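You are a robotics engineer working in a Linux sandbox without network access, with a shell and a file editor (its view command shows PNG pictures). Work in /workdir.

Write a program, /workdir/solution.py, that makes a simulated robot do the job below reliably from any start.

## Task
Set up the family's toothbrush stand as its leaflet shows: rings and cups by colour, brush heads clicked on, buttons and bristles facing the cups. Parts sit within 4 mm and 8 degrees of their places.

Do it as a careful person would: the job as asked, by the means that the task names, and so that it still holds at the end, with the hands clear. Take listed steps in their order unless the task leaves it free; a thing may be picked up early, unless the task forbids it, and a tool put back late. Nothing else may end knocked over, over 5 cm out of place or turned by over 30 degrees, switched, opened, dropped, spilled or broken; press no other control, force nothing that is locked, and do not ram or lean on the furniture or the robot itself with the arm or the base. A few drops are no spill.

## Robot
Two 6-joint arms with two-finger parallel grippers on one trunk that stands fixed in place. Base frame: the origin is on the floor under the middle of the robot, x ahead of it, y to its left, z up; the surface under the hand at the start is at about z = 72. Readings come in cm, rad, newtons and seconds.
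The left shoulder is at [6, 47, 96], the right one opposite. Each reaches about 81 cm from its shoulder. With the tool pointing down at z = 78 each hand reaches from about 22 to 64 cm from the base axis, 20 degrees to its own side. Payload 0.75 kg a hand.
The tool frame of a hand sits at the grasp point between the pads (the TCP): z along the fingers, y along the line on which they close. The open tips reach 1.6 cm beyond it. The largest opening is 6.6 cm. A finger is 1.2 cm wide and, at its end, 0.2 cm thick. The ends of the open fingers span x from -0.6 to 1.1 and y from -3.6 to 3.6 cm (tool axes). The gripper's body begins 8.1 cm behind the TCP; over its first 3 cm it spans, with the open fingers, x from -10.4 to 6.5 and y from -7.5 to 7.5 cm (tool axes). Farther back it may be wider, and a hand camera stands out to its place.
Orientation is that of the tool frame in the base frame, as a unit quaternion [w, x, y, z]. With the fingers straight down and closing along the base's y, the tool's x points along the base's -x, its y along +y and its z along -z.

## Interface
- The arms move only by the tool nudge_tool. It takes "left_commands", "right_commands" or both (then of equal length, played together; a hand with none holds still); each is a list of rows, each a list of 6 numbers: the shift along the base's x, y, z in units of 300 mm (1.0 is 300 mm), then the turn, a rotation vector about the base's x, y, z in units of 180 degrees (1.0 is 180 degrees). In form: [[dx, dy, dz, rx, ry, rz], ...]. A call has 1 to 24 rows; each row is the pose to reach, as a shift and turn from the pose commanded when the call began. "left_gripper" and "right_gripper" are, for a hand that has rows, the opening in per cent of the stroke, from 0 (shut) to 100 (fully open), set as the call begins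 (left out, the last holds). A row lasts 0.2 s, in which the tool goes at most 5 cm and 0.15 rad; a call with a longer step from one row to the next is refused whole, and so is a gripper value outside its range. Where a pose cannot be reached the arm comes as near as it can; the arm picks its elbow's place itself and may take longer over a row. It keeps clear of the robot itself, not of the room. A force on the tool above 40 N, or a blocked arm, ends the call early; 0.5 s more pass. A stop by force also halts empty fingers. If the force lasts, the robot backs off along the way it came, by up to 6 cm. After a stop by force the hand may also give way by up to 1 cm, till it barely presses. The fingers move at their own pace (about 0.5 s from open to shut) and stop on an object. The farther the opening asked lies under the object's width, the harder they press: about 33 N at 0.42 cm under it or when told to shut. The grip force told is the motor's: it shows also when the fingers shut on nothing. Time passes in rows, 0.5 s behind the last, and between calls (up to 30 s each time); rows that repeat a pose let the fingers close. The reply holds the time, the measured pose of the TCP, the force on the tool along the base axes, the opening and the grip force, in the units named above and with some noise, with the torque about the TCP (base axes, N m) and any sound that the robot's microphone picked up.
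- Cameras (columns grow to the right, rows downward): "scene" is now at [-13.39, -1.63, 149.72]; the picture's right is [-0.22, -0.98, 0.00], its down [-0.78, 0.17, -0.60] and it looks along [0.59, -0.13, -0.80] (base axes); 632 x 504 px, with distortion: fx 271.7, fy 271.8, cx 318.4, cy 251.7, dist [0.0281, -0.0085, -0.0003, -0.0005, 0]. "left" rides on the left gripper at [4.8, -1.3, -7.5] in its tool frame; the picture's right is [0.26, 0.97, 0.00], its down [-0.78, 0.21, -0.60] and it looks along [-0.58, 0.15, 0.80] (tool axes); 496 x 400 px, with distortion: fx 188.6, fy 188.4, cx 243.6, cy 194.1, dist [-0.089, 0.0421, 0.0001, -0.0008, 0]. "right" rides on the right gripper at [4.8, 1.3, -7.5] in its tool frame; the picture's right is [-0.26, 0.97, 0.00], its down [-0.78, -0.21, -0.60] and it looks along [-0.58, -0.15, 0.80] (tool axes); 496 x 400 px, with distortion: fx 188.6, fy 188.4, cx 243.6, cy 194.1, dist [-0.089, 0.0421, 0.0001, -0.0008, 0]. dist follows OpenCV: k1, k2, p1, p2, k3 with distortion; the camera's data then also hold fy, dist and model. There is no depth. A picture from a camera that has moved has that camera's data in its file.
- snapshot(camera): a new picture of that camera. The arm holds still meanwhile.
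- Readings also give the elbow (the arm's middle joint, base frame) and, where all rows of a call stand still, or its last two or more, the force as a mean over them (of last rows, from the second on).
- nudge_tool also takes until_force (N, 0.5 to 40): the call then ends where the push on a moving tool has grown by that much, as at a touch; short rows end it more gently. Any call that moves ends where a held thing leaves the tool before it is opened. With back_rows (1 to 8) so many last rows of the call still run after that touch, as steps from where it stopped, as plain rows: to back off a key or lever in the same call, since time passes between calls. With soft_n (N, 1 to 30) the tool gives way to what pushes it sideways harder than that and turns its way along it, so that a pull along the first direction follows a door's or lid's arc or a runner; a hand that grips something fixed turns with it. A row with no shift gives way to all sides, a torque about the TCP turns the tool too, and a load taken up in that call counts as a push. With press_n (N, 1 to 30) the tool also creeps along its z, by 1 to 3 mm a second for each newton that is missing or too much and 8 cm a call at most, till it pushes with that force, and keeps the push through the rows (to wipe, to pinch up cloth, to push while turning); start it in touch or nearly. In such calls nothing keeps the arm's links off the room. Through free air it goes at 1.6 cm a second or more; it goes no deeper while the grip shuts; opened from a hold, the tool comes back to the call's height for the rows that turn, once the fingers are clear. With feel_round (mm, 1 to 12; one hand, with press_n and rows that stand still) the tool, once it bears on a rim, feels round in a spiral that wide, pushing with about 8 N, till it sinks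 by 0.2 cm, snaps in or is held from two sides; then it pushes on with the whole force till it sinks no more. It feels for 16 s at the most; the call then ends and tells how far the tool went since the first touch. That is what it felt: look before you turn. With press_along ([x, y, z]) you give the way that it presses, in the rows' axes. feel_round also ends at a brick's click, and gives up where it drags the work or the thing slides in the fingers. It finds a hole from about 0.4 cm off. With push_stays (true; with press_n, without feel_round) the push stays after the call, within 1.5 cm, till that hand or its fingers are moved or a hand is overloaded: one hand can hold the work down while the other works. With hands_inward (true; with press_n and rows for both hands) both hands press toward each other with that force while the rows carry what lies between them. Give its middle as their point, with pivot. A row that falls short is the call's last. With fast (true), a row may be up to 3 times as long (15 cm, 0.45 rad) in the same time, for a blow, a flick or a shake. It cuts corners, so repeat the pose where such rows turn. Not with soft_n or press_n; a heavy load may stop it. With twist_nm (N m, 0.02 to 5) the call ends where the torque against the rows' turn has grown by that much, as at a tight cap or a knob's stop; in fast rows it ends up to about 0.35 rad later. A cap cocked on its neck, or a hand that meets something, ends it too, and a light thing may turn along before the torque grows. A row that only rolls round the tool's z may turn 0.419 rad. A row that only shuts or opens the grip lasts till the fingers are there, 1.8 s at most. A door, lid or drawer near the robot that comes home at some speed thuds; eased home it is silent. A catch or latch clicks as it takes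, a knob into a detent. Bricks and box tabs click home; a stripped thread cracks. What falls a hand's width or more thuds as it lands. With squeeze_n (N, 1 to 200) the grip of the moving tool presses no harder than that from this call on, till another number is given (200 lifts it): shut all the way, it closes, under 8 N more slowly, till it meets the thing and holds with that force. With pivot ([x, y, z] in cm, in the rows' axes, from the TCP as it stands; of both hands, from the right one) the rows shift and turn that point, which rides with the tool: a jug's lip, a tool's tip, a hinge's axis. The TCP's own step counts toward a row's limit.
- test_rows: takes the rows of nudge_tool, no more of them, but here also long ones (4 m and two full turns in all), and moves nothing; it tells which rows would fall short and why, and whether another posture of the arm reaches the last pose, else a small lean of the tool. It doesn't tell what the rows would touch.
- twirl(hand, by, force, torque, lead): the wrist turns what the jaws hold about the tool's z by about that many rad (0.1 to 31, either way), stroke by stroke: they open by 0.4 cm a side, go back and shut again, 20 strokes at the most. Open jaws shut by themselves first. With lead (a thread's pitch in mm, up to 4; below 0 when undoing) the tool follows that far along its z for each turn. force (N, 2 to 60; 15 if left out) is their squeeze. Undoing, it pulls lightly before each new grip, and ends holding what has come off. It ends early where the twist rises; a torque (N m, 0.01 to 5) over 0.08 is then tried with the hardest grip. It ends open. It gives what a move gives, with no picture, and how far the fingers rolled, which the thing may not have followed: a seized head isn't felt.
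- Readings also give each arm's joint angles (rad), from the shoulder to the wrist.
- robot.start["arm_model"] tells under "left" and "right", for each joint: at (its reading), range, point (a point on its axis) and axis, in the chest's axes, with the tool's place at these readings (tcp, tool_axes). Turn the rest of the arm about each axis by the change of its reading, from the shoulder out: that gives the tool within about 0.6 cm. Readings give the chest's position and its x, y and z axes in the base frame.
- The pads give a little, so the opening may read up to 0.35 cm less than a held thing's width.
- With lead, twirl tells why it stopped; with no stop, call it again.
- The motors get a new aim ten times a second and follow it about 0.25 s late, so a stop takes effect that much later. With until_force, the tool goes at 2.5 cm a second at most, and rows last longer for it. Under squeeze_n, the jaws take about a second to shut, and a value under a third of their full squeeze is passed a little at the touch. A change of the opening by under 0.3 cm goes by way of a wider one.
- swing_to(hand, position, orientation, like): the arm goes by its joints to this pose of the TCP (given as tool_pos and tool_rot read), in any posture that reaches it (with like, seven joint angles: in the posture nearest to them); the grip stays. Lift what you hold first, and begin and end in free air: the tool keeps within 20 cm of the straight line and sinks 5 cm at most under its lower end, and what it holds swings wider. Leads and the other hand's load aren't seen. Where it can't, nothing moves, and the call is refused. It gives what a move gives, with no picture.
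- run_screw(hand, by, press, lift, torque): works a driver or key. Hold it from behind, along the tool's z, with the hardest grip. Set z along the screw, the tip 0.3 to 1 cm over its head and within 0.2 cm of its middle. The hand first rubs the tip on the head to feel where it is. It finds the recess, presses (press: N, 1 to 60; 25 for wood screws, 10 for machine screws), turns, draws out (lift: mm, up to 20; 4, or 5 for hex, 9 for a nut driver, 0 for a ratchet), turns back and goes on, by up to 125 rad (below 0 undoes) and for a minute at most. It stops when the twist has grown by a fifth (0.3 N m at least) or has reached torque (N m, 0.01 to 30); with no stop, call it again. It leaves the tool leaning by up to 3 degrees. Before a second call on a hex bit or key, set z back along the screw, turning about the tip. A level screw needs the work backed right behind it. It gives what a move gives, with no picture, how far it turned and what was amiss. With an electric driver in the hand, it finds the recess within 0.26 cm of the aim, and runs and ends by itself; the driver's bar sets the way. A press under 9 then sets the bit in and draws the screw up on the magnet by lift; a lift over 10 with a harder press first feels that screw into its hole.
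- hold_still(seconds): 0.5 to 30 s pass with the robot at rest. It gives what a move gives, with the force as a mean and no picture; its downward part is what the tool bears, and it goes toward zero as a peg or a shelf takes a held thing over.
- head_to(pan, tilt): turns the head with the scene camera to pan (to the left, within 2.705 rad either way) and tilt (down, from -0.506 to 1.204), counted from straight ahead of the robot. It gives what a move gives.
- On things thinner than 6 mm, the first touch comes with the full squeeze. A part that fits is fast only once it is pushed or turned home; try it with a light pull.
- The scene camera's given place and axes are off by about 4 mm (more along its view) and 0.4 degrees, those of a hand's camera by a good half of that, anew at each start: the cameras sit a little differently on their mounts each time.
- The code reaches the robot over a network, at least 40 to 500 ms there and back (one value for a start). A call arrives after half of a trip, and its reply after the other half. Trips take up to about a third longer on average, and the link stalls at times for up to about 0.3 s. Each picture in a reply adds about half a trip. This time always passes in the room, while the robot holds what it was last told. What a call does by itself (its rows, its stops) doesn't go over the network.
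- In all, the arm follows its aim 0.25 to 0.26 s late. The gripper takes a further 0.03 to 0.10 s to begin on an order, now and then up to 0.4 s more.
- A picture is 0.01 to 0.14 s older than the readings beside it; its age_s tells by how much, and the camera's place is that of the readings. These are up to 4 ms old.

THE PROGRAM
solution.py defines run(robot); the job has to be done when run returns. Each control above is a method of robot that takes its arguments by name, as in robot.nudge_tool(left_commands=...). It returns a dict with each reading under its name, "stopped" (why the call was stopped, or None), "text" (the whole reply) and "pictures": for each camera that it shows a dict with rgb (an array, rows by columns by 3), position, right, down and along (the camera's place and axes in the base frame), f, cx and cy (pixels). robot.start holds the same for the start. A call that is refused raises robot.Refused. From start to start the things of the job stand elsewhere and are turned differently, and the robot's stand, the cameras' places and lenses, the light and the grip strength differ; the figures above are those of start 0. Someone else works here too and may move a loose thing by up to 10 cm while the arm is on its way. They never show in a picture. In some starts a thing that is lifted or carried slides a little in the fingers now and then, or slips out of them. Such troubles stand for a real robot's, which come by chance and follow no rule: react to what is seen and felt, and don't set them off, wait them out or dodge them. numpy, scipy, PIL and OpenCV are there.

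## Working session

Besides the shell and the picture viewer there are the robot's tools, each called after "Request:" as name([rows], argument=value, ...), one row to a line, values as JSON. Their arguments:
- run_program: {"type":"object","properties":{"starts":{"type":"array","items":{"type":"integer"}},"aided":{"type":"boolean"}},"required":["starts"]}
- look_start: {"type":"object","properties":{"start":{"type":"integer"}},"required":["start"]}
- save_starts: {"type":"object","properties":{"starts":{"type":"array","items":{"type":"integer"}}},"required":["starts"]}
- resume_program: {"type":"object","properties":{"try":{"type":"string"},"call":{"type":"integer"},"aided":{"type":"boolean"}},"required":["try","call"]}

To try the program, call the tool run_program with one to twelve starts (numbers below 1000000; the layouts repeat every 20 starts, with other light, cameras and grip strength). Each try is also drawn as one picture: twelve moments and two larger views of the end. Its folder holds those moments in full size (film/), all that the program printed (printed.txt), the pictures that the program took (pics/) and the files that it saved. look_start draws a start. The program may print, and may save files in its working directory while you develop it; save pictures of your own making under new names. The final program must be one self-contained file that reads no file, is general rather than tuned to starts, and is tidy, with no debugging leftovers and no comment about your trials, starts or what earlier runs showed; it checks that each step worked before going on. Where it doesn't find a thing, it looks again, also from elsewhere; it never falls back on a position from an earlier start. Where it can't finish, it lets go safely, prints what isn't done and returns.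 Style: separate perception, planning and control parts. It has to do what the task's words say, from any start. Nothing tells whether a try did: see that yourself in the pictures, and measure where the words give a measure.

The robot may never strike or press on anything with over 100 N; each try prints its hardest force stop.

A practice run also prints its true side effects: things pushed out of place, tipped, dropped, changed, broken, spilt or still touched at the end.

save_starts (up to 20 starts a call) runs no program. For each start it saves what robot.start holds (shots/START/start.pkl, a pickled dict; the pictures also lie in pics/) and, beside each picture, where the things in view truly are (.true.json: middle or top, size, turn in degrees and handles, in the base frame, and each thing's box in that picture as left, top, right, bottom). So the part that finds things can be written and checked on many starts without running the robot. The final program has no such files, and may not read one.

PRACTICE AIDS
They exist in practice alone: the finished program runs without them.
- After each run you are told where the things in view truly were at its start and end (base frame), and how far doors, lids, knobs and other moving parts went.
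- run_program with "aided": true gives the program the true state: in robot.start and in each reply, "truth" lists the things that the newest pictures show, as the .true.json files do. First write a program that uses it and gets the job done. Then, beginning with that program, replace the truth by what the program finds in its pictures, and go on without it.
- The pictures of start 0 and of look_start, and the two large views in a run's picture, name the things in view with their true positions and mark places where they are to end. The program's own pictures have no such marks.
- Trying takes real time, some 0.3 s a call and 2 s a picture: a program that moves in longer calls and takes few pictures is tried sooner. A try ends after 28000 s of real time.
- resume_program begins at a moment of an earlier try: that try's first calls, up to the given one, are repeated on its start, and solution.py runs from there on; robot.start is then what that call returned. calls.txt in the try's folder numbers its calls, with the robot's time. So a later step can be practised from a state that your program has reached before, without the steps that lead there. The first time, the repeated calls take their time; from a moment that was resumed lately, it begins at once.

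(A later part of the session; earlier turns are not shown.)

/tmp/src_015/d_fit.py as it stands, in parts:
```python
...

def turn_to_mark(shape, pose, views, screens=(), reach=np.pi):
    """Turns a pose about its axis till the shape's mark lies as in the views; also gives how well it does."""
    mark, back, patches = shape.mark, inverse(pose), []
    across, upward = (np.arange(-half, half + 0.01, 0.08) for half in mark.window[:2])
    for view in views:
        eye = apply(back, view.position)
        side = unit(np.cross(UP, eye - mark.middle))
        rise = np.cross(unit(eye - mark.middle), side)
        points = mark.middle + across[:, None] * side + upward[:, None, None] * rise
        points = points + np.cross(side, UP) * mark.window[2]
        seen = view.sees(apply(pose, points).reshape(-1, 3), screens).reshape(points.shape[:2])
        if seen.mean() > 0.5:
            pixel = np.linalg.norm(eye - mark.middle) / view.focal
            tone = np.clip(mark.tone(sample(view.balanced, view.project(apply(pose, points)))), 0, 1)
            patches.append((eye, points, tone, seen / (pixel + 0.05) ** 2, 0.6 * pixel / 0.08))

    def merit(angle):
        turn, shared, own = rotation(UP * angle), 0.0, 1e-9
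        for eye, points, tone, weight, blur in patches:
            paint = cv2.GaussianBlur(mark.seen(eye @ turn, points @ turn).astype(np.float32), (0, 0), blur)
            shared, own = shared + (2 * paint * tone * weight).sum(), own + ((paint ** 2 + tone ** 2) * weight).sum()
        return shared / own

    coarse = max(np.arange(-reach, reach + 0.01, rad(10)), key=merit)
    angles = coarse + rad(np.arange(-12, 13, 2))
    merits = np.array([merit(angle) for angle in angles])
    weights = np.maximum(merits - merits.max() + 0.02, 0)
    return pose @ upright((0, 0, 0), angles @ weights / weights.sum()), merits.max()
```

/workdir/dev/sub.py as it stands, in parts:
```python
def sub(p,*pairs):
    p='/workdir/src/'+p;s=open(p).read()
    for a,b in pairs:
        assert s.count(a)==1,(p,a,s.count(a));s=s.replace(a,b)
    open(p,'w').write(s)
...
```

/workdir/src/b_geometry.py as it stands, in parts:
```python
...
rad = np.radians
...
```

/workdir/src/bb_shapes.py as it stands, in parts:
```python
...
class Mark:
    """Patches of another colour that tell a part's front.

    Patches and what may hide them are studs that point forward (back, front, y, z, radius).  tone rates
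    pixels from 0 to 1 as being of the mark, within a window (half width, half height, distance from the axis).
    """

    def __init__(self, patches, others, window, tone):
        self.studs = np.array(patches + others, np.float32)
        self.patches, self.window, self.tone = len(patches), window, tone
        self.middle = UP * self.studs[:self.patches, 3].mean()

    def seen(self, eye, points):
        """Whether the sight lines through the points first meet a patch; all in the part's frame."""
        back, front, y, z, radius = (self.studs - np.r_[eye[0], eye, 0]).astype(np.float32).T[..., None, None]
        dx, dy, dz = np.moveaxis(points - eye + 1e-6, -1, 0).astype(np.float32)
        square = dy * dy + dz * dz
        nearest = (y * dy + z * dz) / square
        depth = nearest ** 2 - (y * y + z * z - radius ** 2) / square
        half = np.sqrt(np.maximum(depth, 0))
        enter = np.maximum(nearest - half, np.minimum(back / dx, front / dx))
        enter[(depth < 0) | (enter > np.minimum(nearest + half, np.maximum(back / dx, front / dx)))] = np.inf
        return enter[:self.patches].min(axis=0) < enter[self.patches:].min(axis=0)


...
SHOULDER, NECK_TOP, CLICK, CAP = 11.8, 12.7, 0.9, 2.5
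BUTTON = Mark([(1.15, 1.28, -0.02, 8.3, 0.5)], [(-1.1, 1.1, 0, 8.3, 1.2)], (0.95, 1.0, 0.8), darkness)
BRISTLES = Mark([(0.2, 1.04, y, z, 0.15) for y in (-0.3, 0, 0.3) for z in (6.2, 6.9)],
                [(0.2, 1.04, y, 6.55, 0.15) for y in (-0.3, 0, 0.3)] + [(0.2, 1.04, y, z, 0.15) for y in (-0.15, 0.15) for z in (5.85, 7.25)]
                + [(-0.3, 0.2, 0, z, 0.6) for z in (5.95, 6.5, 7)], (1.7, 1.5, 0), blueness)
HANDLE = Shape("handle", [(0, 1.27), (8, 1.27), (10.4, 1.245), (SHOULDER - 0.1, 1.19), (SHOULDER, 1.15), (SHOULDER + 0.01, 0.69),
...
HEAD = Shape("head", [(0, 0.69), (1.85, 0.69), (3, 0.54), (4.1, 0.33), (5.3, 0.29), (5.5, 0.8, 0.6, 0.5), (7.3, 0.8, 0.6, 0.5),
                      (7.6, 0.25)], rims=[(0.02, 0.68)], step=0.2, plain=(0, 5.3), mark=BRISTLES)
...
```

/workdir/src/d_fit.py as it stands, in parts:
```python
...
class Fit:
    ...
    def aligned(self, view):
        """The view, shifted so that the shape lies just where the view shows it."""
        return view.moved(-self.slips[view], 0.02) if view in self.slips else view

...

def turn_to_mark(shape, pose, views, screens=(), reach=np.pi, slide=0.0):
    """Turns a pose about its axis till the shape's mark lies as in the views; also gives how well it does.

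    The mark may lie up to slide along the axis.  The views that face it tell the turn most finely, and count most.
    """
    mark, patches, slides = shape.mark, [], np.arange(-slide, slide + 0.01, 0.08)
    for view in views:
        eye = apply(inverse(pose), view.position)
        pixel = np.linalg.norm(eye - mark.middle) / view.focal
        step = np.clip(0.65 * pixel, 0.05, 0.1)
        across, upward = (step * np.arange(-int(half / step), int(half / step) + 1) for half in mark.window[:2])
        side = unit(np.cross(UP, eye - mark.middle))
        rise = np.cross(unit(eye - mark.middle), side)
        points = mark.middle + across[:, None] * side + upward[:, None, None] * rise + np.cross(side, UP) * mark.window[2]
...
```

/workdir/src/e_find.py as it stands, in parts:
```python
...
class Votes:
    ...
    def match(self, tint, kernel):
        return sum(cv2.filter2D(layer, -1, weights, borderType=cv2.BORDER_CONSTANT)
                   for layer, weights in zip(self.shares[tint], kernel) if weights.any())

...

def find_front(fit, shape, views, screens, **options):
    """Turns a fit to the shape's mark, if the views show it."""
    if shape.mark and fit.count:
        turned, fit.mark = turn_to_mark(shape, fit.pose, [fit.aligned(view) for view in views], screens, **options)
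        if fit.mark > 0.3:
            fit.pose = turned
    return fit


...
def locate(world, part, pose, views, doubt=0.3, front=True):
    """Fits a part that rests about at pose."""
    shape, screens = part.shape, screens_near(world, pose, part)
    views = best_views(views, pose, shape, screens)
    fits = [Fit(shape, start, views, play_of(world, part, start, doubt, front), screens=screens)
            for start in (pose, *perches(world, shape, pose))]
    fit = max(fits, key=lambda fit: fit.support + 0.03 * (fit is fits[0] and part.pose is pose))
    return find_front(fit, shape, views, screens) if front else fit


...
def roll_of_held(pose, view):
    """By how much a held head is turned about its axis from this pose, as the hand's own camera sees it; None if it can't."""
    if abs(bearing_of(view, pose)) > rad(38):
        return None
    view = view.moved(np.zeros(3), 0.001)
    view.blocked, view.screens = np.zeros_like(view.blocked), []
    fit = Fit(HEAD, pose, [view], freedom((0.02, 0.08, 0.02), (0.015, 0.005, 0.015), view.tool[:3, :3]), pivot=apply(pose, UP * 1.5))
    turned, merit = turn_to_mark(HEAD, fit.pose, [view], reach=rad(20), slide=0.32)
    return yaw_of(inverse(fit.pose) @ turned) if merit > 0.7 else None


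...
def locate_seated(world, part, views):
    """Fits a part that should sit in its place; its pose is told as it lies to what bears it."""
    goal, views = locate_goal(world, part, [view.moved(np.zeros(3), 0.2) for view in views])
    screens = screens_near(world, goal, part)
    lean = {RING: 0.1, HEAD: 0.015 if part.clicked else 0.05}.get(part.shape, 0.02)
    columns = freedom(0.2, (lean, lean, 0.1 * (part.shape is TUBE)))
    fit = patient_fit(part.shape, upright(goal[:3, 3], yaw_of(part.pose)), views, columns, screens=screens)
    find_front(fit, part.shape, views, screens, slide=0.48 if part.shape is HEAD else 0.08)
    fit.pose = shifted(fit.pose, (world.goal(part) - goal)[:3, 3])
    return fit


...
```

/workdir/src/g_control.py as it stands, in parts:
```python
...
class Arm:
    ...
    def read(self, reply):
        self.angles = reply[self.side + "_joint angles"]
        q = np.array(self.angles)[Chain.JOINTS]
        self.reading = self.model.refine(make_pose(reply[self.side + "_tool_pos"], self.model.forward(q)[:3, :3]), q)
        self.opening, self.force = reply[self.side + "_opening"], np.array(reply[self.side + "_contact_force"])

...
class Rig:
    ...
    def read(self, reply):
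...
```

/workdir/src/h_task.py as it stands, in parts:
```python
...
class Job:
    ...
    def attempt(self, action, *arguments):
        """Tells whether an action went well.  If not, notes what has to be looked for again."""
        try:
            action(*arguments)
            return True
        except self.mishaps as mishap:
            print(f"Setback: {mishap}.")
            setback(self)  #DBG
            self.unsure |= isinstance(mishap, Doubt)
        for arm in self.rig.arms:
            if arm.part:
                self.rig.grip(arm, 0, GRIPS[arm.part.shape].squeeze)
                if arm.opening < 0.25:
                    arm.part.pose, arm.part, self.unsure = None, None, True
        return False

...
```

```bash
cd /workdir && for r in runs/019_start{4,11,14,19,8}; do echo "== $r $(wc -l < $r/log.txt)"; grep -E "^[a-zA-Z]" $r/log.txt | sed 's/Setback: /!/g; s/ h-*[0-9]* t[0-9]*F*//g; s/left/L/; s/right/R/; s/final/f/' | cut -c1-70 | awk '{ if ($0 ~ /^!/) printf "%s | ", $0; else {NF-=2; printf "%s | ", $0}}' | cut -c1-1900; echo; done
```

```text
== runs/019_start4 750
stand | handle 1 L f 3.2 | handle 2 R f 3.4 | handle 0 L f 0.7 | !the handle doesn't go into its place. | handle 3 R f 0.9 | pink ring 1 L f 0.5 | green ring 2 R f 2.8 | blue ring 0 L f 0.5 | yellow ring 3 R f 0.6 | head 1 L f 0.7 | adjust head 1 L 0.4 by 9.5 | adjust handle 1 L 8.3 by -6.6 | adjust head 1 L 0.4 by 7.9 | adjust handle 1 L 8.3 by -5.2 | adjust head 1 L 0.4 by 6.4 | head 2 R f 3.1 | head 0 L f 2.5 | head 3 R staged 2.0 | head 3 R f 1.9 | !the head isn't where it was. | head 3 R f 2.9 | STOP None ['R hand out of reach, approached as far as the arm | !the arm was stopped: out of reach. | head 3 R f 2.9 | STOP None ['R hand out of reach, approached as far as the arm | !the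 arm was stopped: out of reach. | STOP None ['R hand out of reach, approached as far as the arm | !the arm was stopped: out of reach. | head 3 R f 2.9 | STOP None ['R hand out of reach, approached as far as the arm | !the arm was stopped: out of reach. | head 3 R f 2.8 | orange tube 0 R staged 9.5 | !the orange tube isn't seen where it was put. | orange tube 0 R staged 9.7 | orange tube 0 L f 8.7 | pink cup 1 L f 0.5 | green cup 2 L f 2.2 | blue cup 0 R staged 0.8 | blue cup 0 L f 0.6 | yellow cup 3 R f 0.4 | adjust head 2 R 1.0 by 6.8 | !the head has moved. | Traceback (most recent | During handling of the above exception, another | Traceback (most recent | RuntimeError: | 

== runs/019_start11 666
stand | handle 1 L f 1.0 | handle 2 L f 4.5 | handle 0 R staged 4.3 | handle 0 L f 0.8 | handle 3 R f 2.4 | pink ring 1 L f 2.5 | green ring 2 L f 2.3 | blue ring 0 L f 1.0 | yellow ring 3 L staged 4.5 | !the yellow ring wasn't gripped. | yellow ring 3 L f 8.6 | !the yellow ring wasn't gripped. | yellow ring 3 L f 5.8 | !the yellow ring wasn't gripped. | yellow ring 3 L f 6.2 | !the yellow ring wasn't gripped. | yellow ring 3 L f 6.3 | head 1 L f 0.3 | head 2 L f 0.6 | head 0 L f 0.6 | adjust head 0 L 0.1 by -8.8 | adjust handle 0 L 5.1 by 11.6 | adjust head 0 L 0.1 by -12.8 | adjust handle 0 L 5.1 by 11.9 | adjust head 0 L 0.1 by -15.0 | adjust handle 0 L 5.0 by 10.6 | adjust head 0 L 0.1 by -10.2 | adjust handle 0 L 5.1 by 10.8 | adjust head 0 L 0.1 by -10.9 | adjust handle 0 L 5.0 by 8.3 | adjust head 0 L 0.2 by -10.0 | adjust handle 0 L 5.0 by 8.6 | adjust head 0 L 0.1 by -8.0 | head 3 L f 3.1 | adjust head 3 R 1.2 by -6.2 | adjust handle 3 R 9.3 by 6.7 | adjust head 3 R 1.2 by -9.5 | orange tube 0 R staged 5.6 | orange tube 0 L f 5.1 | pink cup 1 L f 0.3 | green cup 2 L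 f 0.4 | blue cup 0 R staged 1.9 | blue cup 0 L f 1.2 | yellow cup 3 R f 1.0 | adjust head 2 L 0.7 by 7.8 | !the handle can't be gripped in its place. | Traceback (most recent | During handling of the above exception, another | Traceback (most recent | RuntimeError: | 

== runs/019_start14 382
stand | handle 1 L f 2.1 | handle 2 R f 6.1 | handle 0 L f 0.4 | handle 3 R f 1.4 | pink ring 1 L f 7.7 | green ring 2 L f 3.0 | blue ring 0 L f 0.7 | !the blue ring wasn't gripped. | blue ring 0 L f 0.7 | !the blue ring wasn't gripped. | blue ring 0 L f 1.7 | yellow ring 3 R f 4.0 | head 1 L f 0.2 | head 2 L f 3.1 | head 0 L f 3.1 | head 3 R f 8.6 | !no grasp is found for the orange tube. | !no grasp is found for the orange tube. | !no grasp is found for the orange tube. | !no grasp is found for the orange tube. | !no grasp is found for the orange tube. | !no grasp is found for the orange tube. | !no grasp is found for the orange tube. | Traceback (most recent | During handling of the above exception, another | Traceback (most recent | RuntimeError: | 

== runs/019_start19 421
stand | handle 1 L f 2.0 | handle 2 L f 5.6 | handle 0 R staged 5.3 | handle 0 L f 2.2 | handle 3 R f 1.5 | adjust handle 3 R 2.5 by -5.9 | pink ring 1 L f 0.5 | green ring 2 L f 2.8 | blue ring 0 L f 0.5 | yellow ring 3 L f 3.1 | !the yellow ring doesn't go into its place. | head 1 L f 0.3 | head 2 L f 2.8 | head 0 L f 0.5 | !the head isn't seen in its place. | head 0 L f 1.2 | adjust handle 0 L 5.5 by 7.1 | adjust head 0 L 0.1 by -6.3 | !no grasp is found for the head. | !no grasp is found for the head. | !no grasp is found for the head. | !no grasp is found for the head. | !no grasp is found for the head. | !no grasp is found for the head. | !no grasp is found for the head. | Traceback (most recent | During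 handling of the above exception, another | Traceback (most recent | RuntimeError: | 

== runs/019_start8 740
stand | handle 1 L f 3.9 | handle 2 L f 8.3 | handle 0 R staged 8.4 | handle 0 L f 1.6 | !the handle doesn't go into its place. | handle 3 R f 3.1 | pink ring 1 L f 0.7 | green ring 2 L f 4.6 | blue ring 0 L f 1.6 | yellow ring 3 R f 2.7 | head 1 L f 0.8 | head 2 L f 6.7 | head 0 L f 2.0 | !the head isn't seen in its place. | head 0 L staged 3.4 | head 0 L f 0.9 | head 0 L f 5.7 | !the head isn't seen where it was. | !a head isn't found. | !a head isn't found. | !a head isn't found. | !a head isn't found. | !no grasp is found for the head. | !a head isn't found. | Traceback (most recent | During handling of the above exception, another | Traceback (most recent | RuntimeError: | 
```

```bash
cd /workdir && grep -l "feel_round" dev/*.py runs/*/solution.py 2>/dev/null; grep -l "press_n" dev/*.py runs/*/solution.py 2>/dev/null | head; ls dev | tr '\n' ' '; cat src/c_camera.py | sed -n 1,140p
```

```text
ba.py base.py crops.py dbg.py exp1.py exp2.py exp20.py exp21.py exp22.py exp3.py exp4.py exp5.py fit1.py fit2.py heads.py held.py lib.py mo.py rec.py sub.py t1.py t10.py t100.py t101.py t102.py t103.py t104.py t105.py t106.py t11.py t12.py t13.py t14.py t15.py t16.py t2.py t20.py t21.py t22.py t23.py t24.py t25.py t26.py t27.py t28.py t29.py t3.py t30.py t4.py t40.py t41.py t42.py t43.py t44.py t45.py t46.py t5.py t50.py t51.py t52.py t53.py t54.py t55.py t56.py t57.py t58.py t59.py t6.py t60.py t61.py t62.py t63.py t64.py t65.py t66.py t67.py t68.py t69.py t7.py t70.py t71.py t72.py t73.py t74.py t75.py t76.py t77.py t8.py t80.py t81.py t82.py t83.py t84.py t85.py t86.py t87.py t88.py t89.py t9.py t90.py t91.py t92.py t93.py t94.py t95.py t96.py t97.py t98.py t99.py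 tr.py 

# ======================================================================================
# Perception: cameras and their calibration
# ======================================================================================

TINTS = ("unseen",) + COLOURS + ("orange", "wood", "pale", "mat", "other")


def sample(image, pixels, method=cv2.INTER_LINEAR):
    grid = np.asarray(pixels, np.float32)
    flat = grid.reshape(-1, 2)
    padded = np.zeros((len(flat) // 512 + 1, 512, 2), np.float32)
    padded.reshape(-1, 2)[:len(flat)] = flat
    values = cv2.remap(image, padded, None, method, borderMode=cv2.BORDER_REPLICATE)
    return values.reshape(padded.size // 2, -1)[:len(flat)].reshape(grid.shape[:-1] + image.shape[2:])


def given_pose(picture):
    axes = np.array([picture["right"], picture["down"], picture["along"]], float).T
    return make_pose(picture["position"], Rotation.from_matrix(axes).as_matrix())


class Eye:
    """A camera and the errors of its given pose: its seat and, on an arm, the joints' zeros and the base's place."""

    def __init__(self, picture, model=None, tool=None):
        self.model, self.gain = model, np.ones(3)
        self.mount = inverse(tool) @ given_pose(picture) if model else None
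        self.spread = np.repeat([0.15, 0.004, 0.04, 0.04, 0.4] if model else [0.4, 0.007], 3)
        self.correct(np.zeros(len(self.spread)))

    def correct(self, errors):
        self.errors, self.zeros = errors, errors[6:12]
        self.chain = self.model.moved(errors[12:]) if self.model else None
        self.seat = self.mount @ twist(errors[:6]) if self.model else None


class View:
    """One picture, with its lens model and its corrected pose."""

    def __init__(self, picture, eye, joints=None, opening=None):
        self.rgb = np.ascontiguousarray(picture["rgb"], np.uint8)
        self.eye, self.opening, self.given = eye, opening, given_pose(picture)
        self.focal = picture["f"]
        self.matrix = np.array([[picture["f"], 0, picture["cx"]],
                                [0, picture.get("fy", picture["f"]), picture["cy"]], [0, 0, 1.0]])
        self.distortion = np.array(picture.get("dist", np.zeros(5)), float)
        self.joints = eye.model.refine(self.given @ inverse(eye.mount), joints) if eye.model else None
        self.features, self.screens = None, []
        self.doubt = 0.03 if eye.chain else 0.15
        self.update()

    def update(self):
        eye = self.eye
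        if eye.chain:
            self.tool = eye.chain.forward(self.joints + eye.zeros)
            self.pose = self.tool @ eye.seat
        else:
            self.pose = self.given @ twist(eye.errors)
        self.position = self.pose[:3, 3]

    def moved(self, shift, doubt):
        view = copy.copy(self)
        view.pose, view.position, view.doubt = shifted(self.pose, shift), self.position + shift, doubt
        return view

    def sensitivity(self):
        """How the camera shifts and turns with each of its eye's errors."""
        seat = np.kron(np.eye(2), self.pose[:3, :3])
        if not self.eye.chain:
            return seat
        return np.hstack([seat, self.eye.chain.jacobian(self.joints + self.eye.zeros, self.position), np.eye(6, 3)])

    def project(self, points):
        """Pixels of points; those behind or far beside the camera land outside the picture."""
        local = (np.asarray(points) - self.position) @ self.pose[:3, :3]
        depth = np.maximum(local[..., 2], 1e-3)
        x, y = np.clip(local[..., 0] / depth, -3, 3), np.clip(local[..., 1] / depth, -3, 3)
        k1, k2, p1, p2, k3 = self.distortion
        r2 = x * x + y * y
        near = np.minimum(r2, 3.5)
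        gain = 1 + near * (k1 + near * (k2 + near * k3))
        u = x * gain + 2 * p1 * x * y + p2 * (r2 + 2 * x * x)
        v = y * gain + p1 * (r2 + 2 * y * y) + 2 * p2 * x * y
        return np.stack([self.matrix[0, 0] * u + self.matrix[0, 2], self.matrix[1, 1] * v + self.matrix[1, 2]], -1)

    def local_rays(self, pixels):
        pixels = np.asarray(pixels, float).reshape(-1, 1, 2)
        flat = cv2.undistortPointsIter(pixels, self.matrix, self.distortion, None, None, (3, 25, 1e-8))
        return unit(np.c_[flat.reshape(-1, 2), np.ones(len(pixels))])

    def rays(self, pixels):
        return self.local_rays(pixels) @ self.pose[:3, :3].T

    def on_level(self, pixels, z):
        rays = self.rays(pixels)
        return self.position + rays * ((z - self.position[2]) / np.minimum(rays[:, 2:], -1e-3))

    def shows(self, pixels):
        """Which pixels lie in the picture and clear of the camera's own fingers."""
        height, width = self.rgb.shape[:2]
        u, v = np.rint(pixels[..., 0]).astype(int), np.rint(pixels[..., 1]).astype(int)
        inside = (u >= 2) & (v >= 2) & (u < width - 2) & (v < height - 2)
        return inside & ~self.blocked[np.clip(v, 0, height - 1), np.clip(u, 0, width - 1)]

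    def sees(self, points, screens=()):
        seen = self.shows(self.project(points))
        for screen in self.screens + list(screens):
            if seen.any():
                seen[seen] = ~screen.hides(points[seen], self.position)
        return seen

    @cached_property
    def balanced(self):
        return self.rgb * self.eye.gain.astype(np.float32)

    @cached_property
    def tints(self):
        """For each pixel, its index in TINTS."""
        smooth = cv2.GaussianBlur(self.balanced, (0, 0), 0.6)
        hue, saturation, value = cv2.split(cv2.cvtColor(smooth / 255, cv2.COLOR_RGB2HSV))
        warm = smooth[..., 0] > 0.95 * smooth[..., 2]
        rules = {"unseen": self.blocked | (value < 0.13),
                 "blue": (hue > 195) & (hue < 240) & (saturation > 0.26),
                 "pink": ((hue > 305) | (hue < 10)) & (saturation > 0.2),
                 "green": (hue > 90) & (hue < 170) & (saturation > 0.22),
                 "yellow": (hue < 68) & ((hue > 39) & (saturation > 0.4) | (hue > 34) & (saturation > 0.72)),
                 "orange": (hue < 32) & (saturation > 0.62),
                 "wood": (hue > 18) & (hue < 50) & (saturation > np.where(value > 0.72, 0.17, 0.27)),
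                 "pale": (saturation < 0.27) & (value > 0.36) & (warm | (value > 0.66)),
                 "mat": (saturation < 0.18) & (value > 0.28) & ~warm,
                 "other": np.ones_like(warm)}
        tints = np.select([rules[name] for name in TINTS], range(len(TINTS))).astype(np.uint8)
        tints[[0, -1]] = tints[:, [0, -1]] = 0
        return tints

    def tints_at(self, points):
        return sample(self.tints, self.project(points), cv2.INTER_NEAREST)
```

```bash
cd /workdir && grep -v -E "goal fit|presence|cand.*sup 0\.[0-2]" runs/020_start23/log.txt | sed -n '/^head 2/,$p' | grep -v -E "glide|roll" | head -75 | cut -c1-150; echo; grep -B4 "wasn't gripped" runs/020_start3[237]/log.txt | cut -c14-150
```

```text
head 2 left final 6.1 h170 t43 h-13 t42 1423.7 646
   seen 0.49 n 59 [ 0.1  -0.15 -0.06] lean 0.5 1435.5 654
   at grasp [-0.5  0.5 -0.1]
   gripped 1.25 1.38 [-0.7 -0.9 -0.5] 657
   held 0.57 n 42 spread 0.08 [0.18 0.04 0.21] [ 0.2 -1.4 -0.1] 1.25
   held 0.87 n 42 spread 0.08 [-0.04 -0.    0.07] [ 0.2  0.6 -0.1] 1.25
   held 0.67 n 86 spread 0.03 [-0.02  0.01  0.01] [ 0.   0.4 -0. ] 1.25
   hover aside 0.35 above -0.02 lean 0.1 turn 0.2 1479.2 670
   held 0.69 n 88 spread 0.04 [ 0.05 -0.01 -0.08] [ 0.3  2.7 -0.3] 1.25
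   hover aside 0.13 above -0.31 lean 3.0 turn 0.0 1482.7 673
   held 0.67 n 91 spread 0.04 [-0.02  0.01  0.17] [ 0.1  0.3 -0.1] 1.25
   hover aside 0.19 above -0.00 lean 0.2 turn -0.4 1486.8 676
   again [-1.   0.4  4.3] [ 1.1 -1.   4.2]
   down [-0.3  1.7  1.1] [-2.4  3.3 -0.4] 1497.5 682
   SOUND thud
   seat handle 0.56 mark 0.96 n 351 fronts 2 aside 0.38 above -0.25 lean 0.9 turn -2.7 1518.5 693
   seat green ring 0.59 mark 0.00 n 272 fronts 2 aside 0.06 above 0.01 lean 0.8 turn 0.0 1518.5 693
   seat head 0.31 mark 0.01 n 254 fronts 2 aside 1.05 above -0.45 lean 6.5 turn 0.2 1518.5 693
head 2 left staged 17.3 h-12 t43 h-153 t42 1518.5 693
   seen 0.38 n 64 [ 0.25 -0.23 -0.38] lean 4.2 1547.5 702
   at grasp [ 1.   0.3 -0.5]
   gripped 0.31 1.38 [ 0.8  1.  -0.7] 705
Setback: the head wasn't gripped.
   at 1560.6 707
head 2 left staged 20.1 h168 t41F h27 t35F 1560.6 707
   seen 0.43 n 62 [-0.27 -0.32  0.04] lean 1.1 1601.5 722
   at grasp [ 0.9  0.4 -0.9]
   gripped 0.0 1.38 [ 0.3  0.8 -1.7] 725
Setback: the head wasn't gripped.
   at 1614.3 727
head 2 left staged 21.6 h-23 t40 h-163 t35 1614.3 727
   seen 0.38 n 64 [ 0.15  0.12 -0.03] lean 0.6 1659.4 741
   at grasp [-0.4  0.  -1.1]
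   gripped 0.27 1.38 [-0.5  0.4 -1.2] 744
Setback: the head wasn't gripped.
   at 1672.4 746
head 2 left staged 23.5 h7 t65 h-133 t58 1672.4 746
   seen 0.36 n 65 [-0.17  0.27 -0.08] lean 3.5 1695.6 755
   at grasp [-0.5  0.7 -0.2]
   gripped 0.0 1.2 [-0.6  0.2 -0.6] 758
Setback: the head wasn't gripped.
   at 1708.3 760
head 2 left staged 26.8 h168 t39F h27 t35F 1708.3 760
   seen 0.44 n 57 [ 0.06 -0.48 -0.32] lean 1.6 1744.8 774
   at grasp [ 0.5  1.3 -0.4]
   gripped 0.01 1.25 [ 0.3  1.4 -0.6] 777
Setback: the head wasn't gripped.
   at 1758.0 779
head 2 left staged 29.5 h-22 t39 h-163 t35 1758.0 779
   seen 0.36 n 64 [-0.05 -0.43  0.27] lean 5.9 1797.0 793
   at grasp [ 0.   1.1 -0.3]
   gripped 0.25 1.38 [ 0.   1.  -0.4] 797
Setback: the head wasn't gripped.
   at 1811.6 799
head 2 left staged 28.7 h127 t29F h-13 t25F 1811.6 799
   seen 0.66 n 43 [ 0.36  0.49 -0.17] lean 2.9 1850.9 813
Setback: the head has moved.
   at 1850.9 813
head 2 left staged 28.9 h167 t43F h27 t35F 1850.9 813
   seen 0.34 n 51 [ 0.1  -0.37  0.07] lean 3.9 1900.9 829
   at grasp [-0.7 -0.5 -1.5]
   gripped 0.3 1.38 [-0.9  0.7 -0.7] 832
Setback: the head wasn't gripped.
   at 1914.2 834
Traceback (most recent call last):
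  File "solution.py", line 2330, in attempt
    action(*arguments)
    ~~~~~~^^^^^^^^^^^^
  File "solution.py", line 2273, in transfer
    self.take(plan.arm, plan.part, plan.pick)
    ~~~~~~~~~^^^^^^^^^^^^^^^^^^^^^^^^^^^^^^^^
  File "solution.py", line 2160, in take
    raise Trouble(f"the {part} wasn't gripped")
<run_path>.Trouble: the head wasn't gripped


t32/log.txt-green ring 2 right final 1.2 h-21 t35 h40 t35 650.6 311
t32/log.txt-   seen 0.76 n 83 [-0.1   0.13  0.04] lean 0.4 664.8 320
t32/log.txt-   at grasp [-2.2 -1.1 -9.4]
t32/log.txt-   gripped 4.02 2.32 [-2.2 -1.1 -9.4] 323
t32/log.txt:Setback: the green ring wasn't gripped.

t32/log.txt-head 1 left final 5.6 h180 t35 h1 t35 975.5 468
t32/log.txt-   seen 0.56 n 58 [ 0.05 -0.   -0.03] lean 0.4 986.0 476
t32/log.txt-   at grasp [ 1.8 -0.4  3.8]
t32/log.txt-   gripped 3.77 1.38 [ 1.8 -0.4  3.8] 479
t32/log.txt:Setback: the head wasn't gripped.

t33/log.txt-green ring 2 right staged 10.7 h170 t1 h-90 t0 641.6 339
t33/log.txt-   seen 0.61 n 82 [ 0.05 -0.05 -0.11] lean 1.7 672.8 349
t33/log.txt-   at grasp [-0.6 -0.6 -0.8]
t33/log.txt-   gripped 0.01 2.32 [-0.5 -1.1 -3.9] 352
t33/log.txt:Setback: the green ring wasn't gripped.

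t37/log.txt-head 3 right staged 18.5 h-26 t47 h0 t35F 2431.0 1178
t37/log.txt-   seen 0.39 n 63 [-0.21 -0.12  0.05] lean 4.9 2462.5 1189
t37/log.txt-   at grasp [ 0.2 -1.5 -0.6]
t37/log.txt-   gripped 1.55 1.0 [ 2.1  3.  -3. ] 1192
t37/log.txt:Setback: the head wasn't gripped.

t37/log.txt-  File "solution.py", line 2273, in transfer
t37/log.txt-    self.take(plan.arm, plan.part, plan.pick)
t37/log.txt-    ~~~~~~~~~^^^^^^^^^^^^^^^^^^^^^^^^^^^^^^^^
t37/log.txt-  File "solution.py", line 2160, in take
t37/log.txt:    raise Trouble(f"the {part} wasn't gripped")
t37/log.txt:<run_path>.Trouble: the head wasn't gripped
```

```bash
cd /workdir && for r in runs/019_start* runs/020_start*; do echo -n "$(basename $r | sed 's/_start/:/') $(grep SOUND $r/log.txt | awk '{print $2}' | cut -c1-2 | tr '\n' ' ') | "; done; echo; grep -h "^   study" runs/019*/log.txt | awk '{print $2,$4,$6}' | tr '\n' ';'; echo; grep -h "^   study" runs/020*/log.txt | sed 's/\[.*\]//' | awk '{print $2,$4,$6,$8,$10}' | tr '\n' ';'; echo; grep -h "goal fit" runs/019*/log.txt runs/020*/log.txt | awk '{print $3}' | sort -n | awk '{a[NR]=$1} END {for(i=0;i<=20;i++) printf "%s ", a[int(1+i*(NR-1)/20)]}'; echo; for r in runs/019_start* runs/020_start*; do echo -n "$(basename $r | sed 's/_start/:/') $(grep "goal fit" $r/log.txt | awk '{print $3}' | sort -n | head -4 | tr '\n' ' ') | "; done
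```

```text
019:0 sn sn sn sn  | 019:11 sn sn sn sn  | 019:14 sn sn sn sn  | 019:19 sn sn th sn  | 019:2 sn sn sn sn  | 019:4 sn sn sn sn  | 019:5 sn sn sn sn  | 019:8 sn sn  | 020:23 sn th  | 020:26 sn sn sn sn  | 020:29 sn sn sn sn th  | 020:30 sn  | 020:31 th sn sn  | 020:32 sn th th th  | 020:33 sn  | 020:34 sn  | 020:35 th sn sn sn  | 020:36 sn sn  | 020:37 th sn sn sn sn  | 020:38 sn sn sn th  | 
0.72 0.86 2;0.57 0.84 2;0.68 0.89 2;0.43 0.82 2;0.66 0.83 2;0.77 0.92 2;0.60 0.83 2;0.55 0.90 2;0.64 0.85 2;0.68 0.89 2;0.54 0.77 2;0.40 0.89 2;0.64 0.85 2;0.66 0.63 2;0.58 0.87 2;0.61 0.89 2;0.64 0.79 2;0.57 0.89 2;0.72 0.90 2;0.53 0.88 2;0.55 0.66 2;0.56 0.83 2;0.54 0.72 2;0.49 0.77 2;0.55 0.69 2;0.48 0.64 2;0.51 0.67 2;0.49 0.66 2;0.51 0.87 2;0.52 0.84 2;0.73 0.87 2;0.51 0.72 2;0.53 0.85 2;0.66 0.84 2;0.63 0.88 2;0.56 0.91 2;0.64 0.91 2;0.00 0.00 0;
0.53 0.12 2 0.0 -0.0;0.59 0.43 2 163.2 167.3;0.61 0.11 2 0.0 -0.0;0.49 0.11 2 0.0 -0.0;0.75 0.60 2 160.3 160.9;0.60 0.11 2 0.0 0.0;0.75 0.64 2 159.2 173.6;0.63 0.10 1 -0.0 -0.0;0.61 0.88 1 57.6 40.9;0.66 0.09 2 160.4 160.4;0.71 0.59 2 -160.3 -158.5;0.51 0.65 2 152.5 151.6;0.50 0.31 2 160.6 48.8;0.45 0.65 2 159.3 153.3;0.57 0.12 2 161.3 161.3;0.52 0.59 2 120.8 119.6;0.73 0.10 1 0.0 0.0;0.58 0.72 1 -61.2 -11.1;0.66 0.78 2 167.1 161.7;0.64 0.13 2 0.0 0.0;0.63 0.63 2 159.6 166.3;0.63 0.58 2 -138.6 -134.1;0.67 0.80 2 159.6 167.8;0.65 0.81 2 167.8 168.1;0.68 0.79 2 159.6 150.2;0.67 0.11 2 0.0 0.0;0.00 0.00 0 23.0 23.0;0.76 0.51 2 -131.5 -132.8;0.69 0.11 2 -0.0 -0.0;0.00 0.00 0 -38.4 -38.4;0.58 0.12 2 0.0 -0.0;0.53 0.12 2 -0.0 -0.0;0.61 0.15 2 159.7 159.7;0.51 0.11 2 0.0 0.0;0.70 0.61 2 -131.8 -132.3;0.46 0.11 2 0.0 0.0;0.70 0.08 2 159.9 159.9;0.64 0.55 2 159.1 159.8;0.62 0.21 2 159.4 159.4;0.73 0.79 2 79.8 74.5;0.59 0.13 2 -0.0 -0.0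;0.69 0.55 2 158.8 170.2;0.60 0.53 2 154.8 153.0;0.74 0.68 2 159.8 161.6;0.65 0.11 2 -0.0 -0.0;0.72 0.62 2 -162.2 -162.2;0.61 0.58 2 -148.1 -133.6;0.46 0.44 2 151.4 153.5;0.69 0.11 2 -0.0 -0.0;0.60 0.12 2 0.0 0.0;0.51 0.68 2 162.1 174.2;0.66 0.14 2 156.4 156.4;0.68 0.58 2 157.1 156.2;0.63 0.09 1 0.0 0.0;0.79 0.13 2 160.6 160.6;
0.06 0.17 0.32 0.37 0.40 0.42 0.44 0.45 0.46 0.47 0.48 0.49 0.50 0.51 0.52 0.53 0.54 0.55 0.56 0.59 0.79 
019:0 0.35 0.36 0.38 0.39  | 019:11 0.38 0.40 0.42 0.42  | 019:14 0.31 0.32 0.39 0.40  | 019:19 0.37 0.39 0.39 0.40  | 019:2 0.36 0.40 0.42 0.43  | 019:4 0.23 0.33 0.33 0.34  | 019:5 0.33 0.34 0.34 0.34  | 019:8 0.31 0.37 0.38 0.38  | 020:23 0.36 0.38 0.39 0.40  | 020:26 0.37 0.39 0.42 0.42  | 020:29 0.07 0.09 0.10 0.11  | 020:30 0.06 0.07 0.09 0.09  | 020:31 0.13 0.13 0.14 0.14  | 020:32 0.10 0.11 0.13 0.19  | 020:33 0.13 0.16 0.17 0.17  | 020:34 0.30 0.32 0.34 0.37  | 020:35 0.27 0.31 0.32 0.32  | 020:36 0.39 0.44 0.44 0.44  | 020:37 0.26 0.27 0.27 0.28  | 020:38 0.17 0.31 0.36 0.36  | 
```

```bash
cd /workdir && grep -v -E "cand|presence" runs/020_start26/log.txt | sed -n '/^orange tube/,/cup 1/p' | cut -c1-130 | head -70; grep -c . runs/020_start26/log.txt; grep -E "^[a-z]" runs/020_start26/log.txt | sed 's/ h-*[0-9]* t[0-9]*F*//g' | cut -c1-60 | tr '\n' '|'
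```

```text
orange tube 0 right staged 11.6 h-159 t0 h-180 t0 2008.5 1053
   seen 0.71 n 115 [-0.13  0.05 -0.05] lean 0.3 2067.5 1067
   at grasp [0.5 0.4 0.8]
   gripped 3.12 3.19 [0.6 0.1 0.7] 1070
   held 0.81 n 53 spread 0.12 [-0.09 -0.09 -0.16] [0.4 0.3 0. ] 3.12
   held 0.68 n 55 spread 0.13 [-0.01 -0.01  0.04] [-0.1  0.1  0. ] 3.12
   staged 0.69 [ 0.2  -0.   -0.02] 2099.7 1082
orange tube 0 left final 4.6 h-20 t42 h0 t42 2099.7 1082
   seen 0.73 n 112 [0.1  0.   0.02] lean 0.6 2134.4 1097
   at grasp [ 0.4 -1.4  1. ]
   gripped 3.07 3.17 [ 0.3 -1.   0.6] 1101
   held 0.72 n 97 spread 0.03 [ 0.07  0.05 -0.24] [ 0.1  1.  -0.7] 3.07
   held 0.71 n 97 spread 0.03 [-0.01 -0.    0.01] [-0.3 -0.1 -0.3] 3.07
   goal fit 0.45 n 711 spread 0.03 [-0.17  0.11  0.24] [array([-0.01,  0.  ,  0.  ]), array([ 0.21, -0.01, -0.09])]
   held 0.61 n 158 spread 0.02 [-0.01  0.01 -0.04] [-0.3  0.2 -0.2] 3.07
   hover aside 0.21 above -0.24 lean 0.1 turn 0.4 2165.2 1112
   glide 0.8 [-0.4 -0.8  0.9] [ 3.3 -3.4 -1.8]
   glide 0.55 [-0.6  1.2 -1.1] [ 2.4 -1.   1.4]
   glide 0.3 [1.7 1.2 1.6] [-4.9  5.1  2. ]
   glide 0 [ 2.1 -1.5 -1. ] [-6.7  7.2  7.2]
   again [ 0.4 -1.   8.2] [-2.1  3.2  2.3]
   down [ 2.9 -0.8  0.7] [-1.1  0.8  0.8] 2174.3 1118
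   goal fit 0.46 n 1404 spread 0.09 [-0.01  0.1   0.06] [array([-0.07, -0.04,  0.01]), array([ 0.02,  0.07, -0.07]), array([-0.1 ,
   seat orange tube 0.62 mark 0.00 n 361 fronts 2 aside 0.17 above -0.06 lean 0.1 turn -1.1 2212.7 1136
   goal fit 0.68 n 90 spread 0.14 [-0.05  0.09  0.09] [array([-0.03,  0.  ,  0.07]), array([-0.01,  0.06, -0.01])]
   seat handle 0.53 mark 0.94 n 205 fronts 2 aside 0.13 above -0.14 lean 0.6 turn -0.3 2227.3 1143
   goal fit 0.53 n 204 spread 0.15 [-0.27  0.05  0.07] [array([-0.07,  0.05,  0.04]), array([-0.1 , -0.01,  0.01])]
   seat pink ring 0.61 mark 0.00 n 136 fronts 2 aside 0.05 above -0.04 lean 2.6 turn 0.0 2227.3 1143
   goal fit 0.53 n 204 spread 0.15 [-0.27  0.05  0.07] [array([-0.07,  0.05,  0.04]), array([-0.1 , -0.01,  0.01])]
   seat head 0.70 mark 0.95 n 100 fronts 2 aside 0.04 above -0.25 lean 0.3 turn -3.7 2227.3 1143
   goal fit 0.51 n 215 spread 0.13 [-0.15  0.14  0.17] [array([-0.12, -0.01,  0.15]), array([ 0.03,  0.09, -0.04])]
   seat handle 0.57 mark 0.93 n 183 fronts 2 aside 0.36 above -0.23 lean 1.5 turn -0.9 2239.3 1149
   goal fit 0.55 n 186 spread 0.15 [-0.17  0.13  0.02] [array([ 0.03,  0.02, -0.02]), array([-0.12,  0.03,  0.03])]
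   seat yellow ring 0.67 mark 0.00 n 126 fronts 2 aside 0.03 above -0.09 lean 1.6 turn 0.0 2239.3 1149
   goal fit 0.55 n 186 spread 0.15 [-0.17  0.14  0.02] [array([ 0.03,  0.02, -0.02]), array([-0.12,  0.03,  0.03])]
   seat head 0.50 mark 0.94 n 130 fronts 2 aside 0.02 above -0.02 lean 0.2 turn 0.9 2239.3 1149
   goal fit 0.49 n 276 spread 0.13 [-0.09  0.12  0.09] [array([-0.04,  0.  ,  0.05]), array([-0.02,  0.08,  0.  ])]
   seat handle 0.54 mark 0.95 n 201 fronts 2 aside 0.21 above -0.18 lean 1.1 turn 1.1 2247.3 1153
   goal fit 0.55 n 208 spread 0.15 [-0.15  0.15 -0.03] [array([-0.05,  0.01,  0.03]), array([-0.03,  0.03, -0.05])]
   seat green ring 0.56 mark 0.00 n 129 fronts 2 aside 0.11 above -0.07 lean 4.1 turn 0.0 2247.3 1153
   goal fit 0.55 n 208 spread 0.15 [-0.15  0.16 -0.03] [array([-0.05,  0.01,  0.03]), array([-0.03,  0.03, -0.05])]
   seat head 0.65 mark 0.93 n 129 fronts 2 aside 0.06 above -0.08 lean 0.3 turn 0.9 2247.3 1153
   goal fit 0.64 n 26 spread 0.18 [0.01 0.04 0.08] [array([ 0.  , -0.01,  0.06]), array([ 0.  ,  0.03, -0.  ])]
   seat handle 0.54 mark 0.95 n 192 fronts 2 aside 0.13 above -0.16 lean 1.1 turn -0.1 2260.2 1159
   goal fit 0.54 n 204 spread 0.15 [-0.12  0.09 -0.04] [array([ 0.03, -0.  , -0.01]), array([-0.1 ,  0.02, -0.02])]
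   seat blue ring 0.69 mark 0.00 n 132 fronts 2 aside 0.03 above -0.04 lean 1.6 turn 0.0 2260.2 1159
   goal fit 0.54 n 204 spread 0.15 [-0.13  0.1  -0.04] [array([ 0.03, -0.  , -0.01]), array([-0.1 ,  0.02, -0.02])]
   seat head 0.70 mark 0.96 n 100 fronts 2 aside 0.05 above -0.18 lean 0.6 turn 2.4 2260.2 1159
pink cup 1 left final 0.3 h70 t35 h10 t35 2260.2 1159
567
stand 0.44789177 0.5266232417106429|handle 1 left final 1.3 55.3 41|handle 2 left final 4.9 166.7 98|handle 0 right staged 5.3 255.0 145|handle 0 left final 0.6 311.7 171|handle 3 right final 3.5 410.2 222|pink ring 1 left final 0.7 491.3 265|green ring 2 left final 2.2 578.7 310|green ring 2 left final 0.9 659.8 361|blue ring 0 left final 1.2 739.9 399|yellow ring 3 left final 3.3 824.5 439|head 1 left final 1.5 931.5 494|head 1 left staged 5.8 1014.9 538|head 1 left final 1.4 1114.0 575|head 2 left final 3.3 1211.1 628|head 2 left staged 11.7 1288.8 671|head 2 left final 1.7 1359.0 703|head 0 left final 2.5 1470.3 771|head 0 left final 6.9 1574.2 826|head 3 left staged 11.6 1682.8 894|head 3 right final 4.1 1762.3 930|head 3 left staged 16.3 1845.5 974|head 3 left final 5.1 1934.0 1009|orange tube 0 right staged 11.6 2008.5 1053|orange tube 0 left final 4.6 2099.7 1082|pink cup 1 left final 0.3 2260.2 1159|green cup 2 left final 0.7 2307.6 1187|blue cup 0 right staged 0.8 2384.2 1226|blue cup 0 left final 0.4 2437.8 1251|yellow cup 3 right final 1.3 2504.5 1285|
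```

```bash
cd /workdir && export OMP_NUM_THREADS=1 OPENBLAS_NUM_THREADS=1 && cat > /tmp/e1.py <<'E'
exec(open('/workdir/dev/sub.py').read())
sub('e_find.py',
('''def find_front(fit, shape, views, screens, **options):
    """Turns a fit to the shape's mark, if the views show it."""
    if shape.mark and fit.count:
        turned, fit.mark = turn_to_mark(shape, fit.pose, [fit.aligned(view) for view in views], screens, **options)
        if fit.mark > 0.3:
            fit.pose = turned
    return fit
''','''def find_front(fit, shape, views, screens, least):
    """Turns a fit to the shape's mark, if the views show it at least so well."""
    if shape.mark and fit.count:
        turned, fit.mark = turn_to_mark(shape, fit.pose, [fit.aligned(view) for view in views], screens)
        if fit.mark > least:
            fit.pose = turned
    return fit
'''),
("return find_front(fit, shape, views, screens) if front else fit","return find_front(fit, shape, views, screens, 0.02) if front else fit"),
("find_front(fit, part.shape, views, screens, slide=0.48 if part.shape is HEAD else 0.08)","find_front(fit, part.shape, views, screens, 0.3)"),
("reach=rad(20), slide=0.32)","reach=rad(20))"),
("cv2.filter2D(layer, -1, weights, borderType=cv2.BORDER_CONSTANT)","cv2.filter2D(layer, -1, weights, borderType=cv2.BORDER_REPLICATE)"))
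sub('d_fit.py',
("def turn_to_mark(shape, pose, views, screens=(), reach=np.pi, slide=0.0):","def turn_to_mark(shape, pose, views, screens=(), reach=np.pi):"),
("    The mark may lie up to slide along the axis.  The views that face it tell the turn most finely, and count most.","    The views that face the mark tell the turn most finely, and count most."),
("mark, patches, slides = shape.mark, [], np.arange(-slide, slide + 0.01, 0.08)","mark, patches, slides = shape.mark, [], np.arange(-shape.mark.slide, shape.mark.slide + 0.01, 0.08)"))
sub('bb_shapes.py',
("""within a window (half width, half height, distance from the axis).
""","""within a window (half width, half height, distance from the axis).
    slide: how far along the axis the mark may lie from where the part's outline puts it.
"""),
("def __init__(self, patches, others, window, tone):","def __init__(self, patches, others, window, tone, slide):"),
("self.patches, self.window, self.tone = len(patches), window, tone","self.patches, self.window, self.tone, self.slide = len(patches), window, tone, slide"),
("(0.95, 1.0, 0.8), darkness)","(0.95, 1.0, 0.8), darkness, 0.08)"),
("(1.7, 1.5, 0), blueness)","(1.7, 1.5, 0), blueness, 0.4)"))
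E
python3 /tmp/e1.py; ls -la runs/*/log.pkl | awk '{print $5/1e6, $9}' | tr '\n' ' '; (timeout 550 python3 dev/t62.py runs/018_start{4,11,13} > /tmp/o1.txt 2>&1 & timeout 550 python3 dev/t62.py runs/018_start{14,25,46} > /tmp/o2.txt 2>&1; wait); cat /tmp/o1.txt /tmp/o2.txt
```

```text
5.19867 runs/003_start0/log.pkl 29.6522 runs/004_start0/log.pkl 29.6522 runs/004_start5/log.pkl 29.6522 runs/004_start6/log.pkl 29.6522 runs/004_start8/log.pkl 17.9969 runs/005_start0/log.pkl 5.01655 runs/007_start0/log.pkl 5.06442 runs/007_start11/log.pkl 5.04865 runs/007_start14/log.pkl 4.95167 runs/007_start6/log.pkl 6.82387 runs/008_start11/log.pkl 6.79951 runs/008_start14/log.pkl 1.47859 runs/009_start2/log.pkl 1.39303 runs/010_start2/log.pkl 6.67718 runs/011_start1/log.pkl 6.61498 runs/011_start13/log.pkl 6.66494 runs/011_start14/log.pkl 6.67302 runs/011_start17/log.pkl 6.49205 runs/011_start3/log.pkl 6.48628 runs/011_start5/log.pkl 6.66303 runs/011_start7/log.pkl 6.5449 runs/011_start9/log.pkl 10.357 runs/012_start0/log.pkl 11.6946 runs/012_start1/log.pkl 11.4457 runs/012_start2/log.pkl 7.9445 runs/012_start7/log.pkl 1.27588 runs/013_start2/log.pkl 9.06605 runs/014_start2/log.pkl 31.3946 runs/015_start2/log.pkl 1.1458 runs/016_start0/log.pkl 37.5845 runs/017_start0/log.pkl 11.6598 runs/018_start11/log.pkl 10.9205 runs/018_start13/log.pkl 13.773 runs/018_start14/log.pkl 11.2397 runs/018_start25/log.pkl 10.8415 runs/018_start4/log.pkl 12.6823 runs/018_start46/log.pkl 018_start4 7s ha(3 1 2 y0) riB(6 -1 2 L3) cuB(6 3 2) ha(5 2 1 y0) riP(3 -1 3 L27) cuP(2 -1 2) ha(2 1 2 y-0) riG(6 -1 1 L46) cuG(2 1 2) ha(5 2 1 y-1) riY(4 -1 3) cuY(6 2 2) tuO(5 2 4 y0) he(3 -1 2 y5) he(3 1 2 y-3) he(3 2 2 y-18)
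018_start11 7s ha(-5 6 1 y-0) riB(-3 4 2) cuB(1 3 2 L86) ha(-1 5 2 y2) riP(-4 4 1 L5) cuP(-4 3 1) ha(-5 6 1 y1) riG(-2 4 2) cuG(-4 4 0) ha(-0 5 2 y1) riY(-3 3 2) cuY(-1 3 1) tuO(1 4 2 y1) he(-4 5 2 y-14) he(-4 5 2 y1) he(-3 5 2 y-3)
018_start13 7s ha(1 -5 2 y-0) riB(1 -4 3) cuB(-0 -5 1 L86) ha(-0 -4 2 y1) riP(1 -4 5 L4) cuP(1 -4 3) ha(1 -5 3 y0) riG(-0 -4 2 L5) cuG(1 -4 3) ha(-0 -4 1 y-1) riY(1 -4 3) cuY(0 -4 2) tuO(-1 -3 3 y-0) he(1 -4 3 y-10) he(0 -3 3 y-2) he(-0 -4 3 y-5)
018_start14 6s ha(4 3 -2 y0) riB(5 2 -0) cuB(5 2 -1) ha(5 2 -0 y2) riP(4 3 -0) cuP(4 3 -1) ha(4 3 -1 y1) riG(5 2 -0) cuG(4 3 -2) ha(5 2 -0 y-0) riY(4 3 -0) cuY(5 2 -2) tuO(6 3 1 y-5 L98) he(4 2 -0 y2) he(4 3 -1 y-3) he(4 2 -0 y3)
018_start25 5s ha(2 -2 2 y-2) riB(2 -1 1) cuB(1 -1 2) ha(0 -1 1 y0) riP(1 -1 2) cuP(1 -1 3) ha(1 -1 3 y-2) riG(2 0 0) cuG(1 -1 3) ha(0 -0 1 y0) riY(1 -2 2) cuY(2 0 -1) tuO(1 -0 3 y-1) he(1 -1 2 y6) he(1 0 2 y-9) he(1 0 2 y-7)
018_start46 5s ha(10 -0 -0 y-1) riB(10 -1 2) cuB(11 -1 0) ha(11 -1 0 y2) riP(10 -1 1) cuP(10 -0 1) ha(10 0 0 y1) riG(10 -1 2) cuG(10 0 -0) ha(11 -1 -0 y1) riY(10 -0 2) cuY(11 -1 0) tuO(11 -0 3 y2) he(10 -0 2 y-13) he(9 0 1 y-4) he(9 -0 1 y-13)
```

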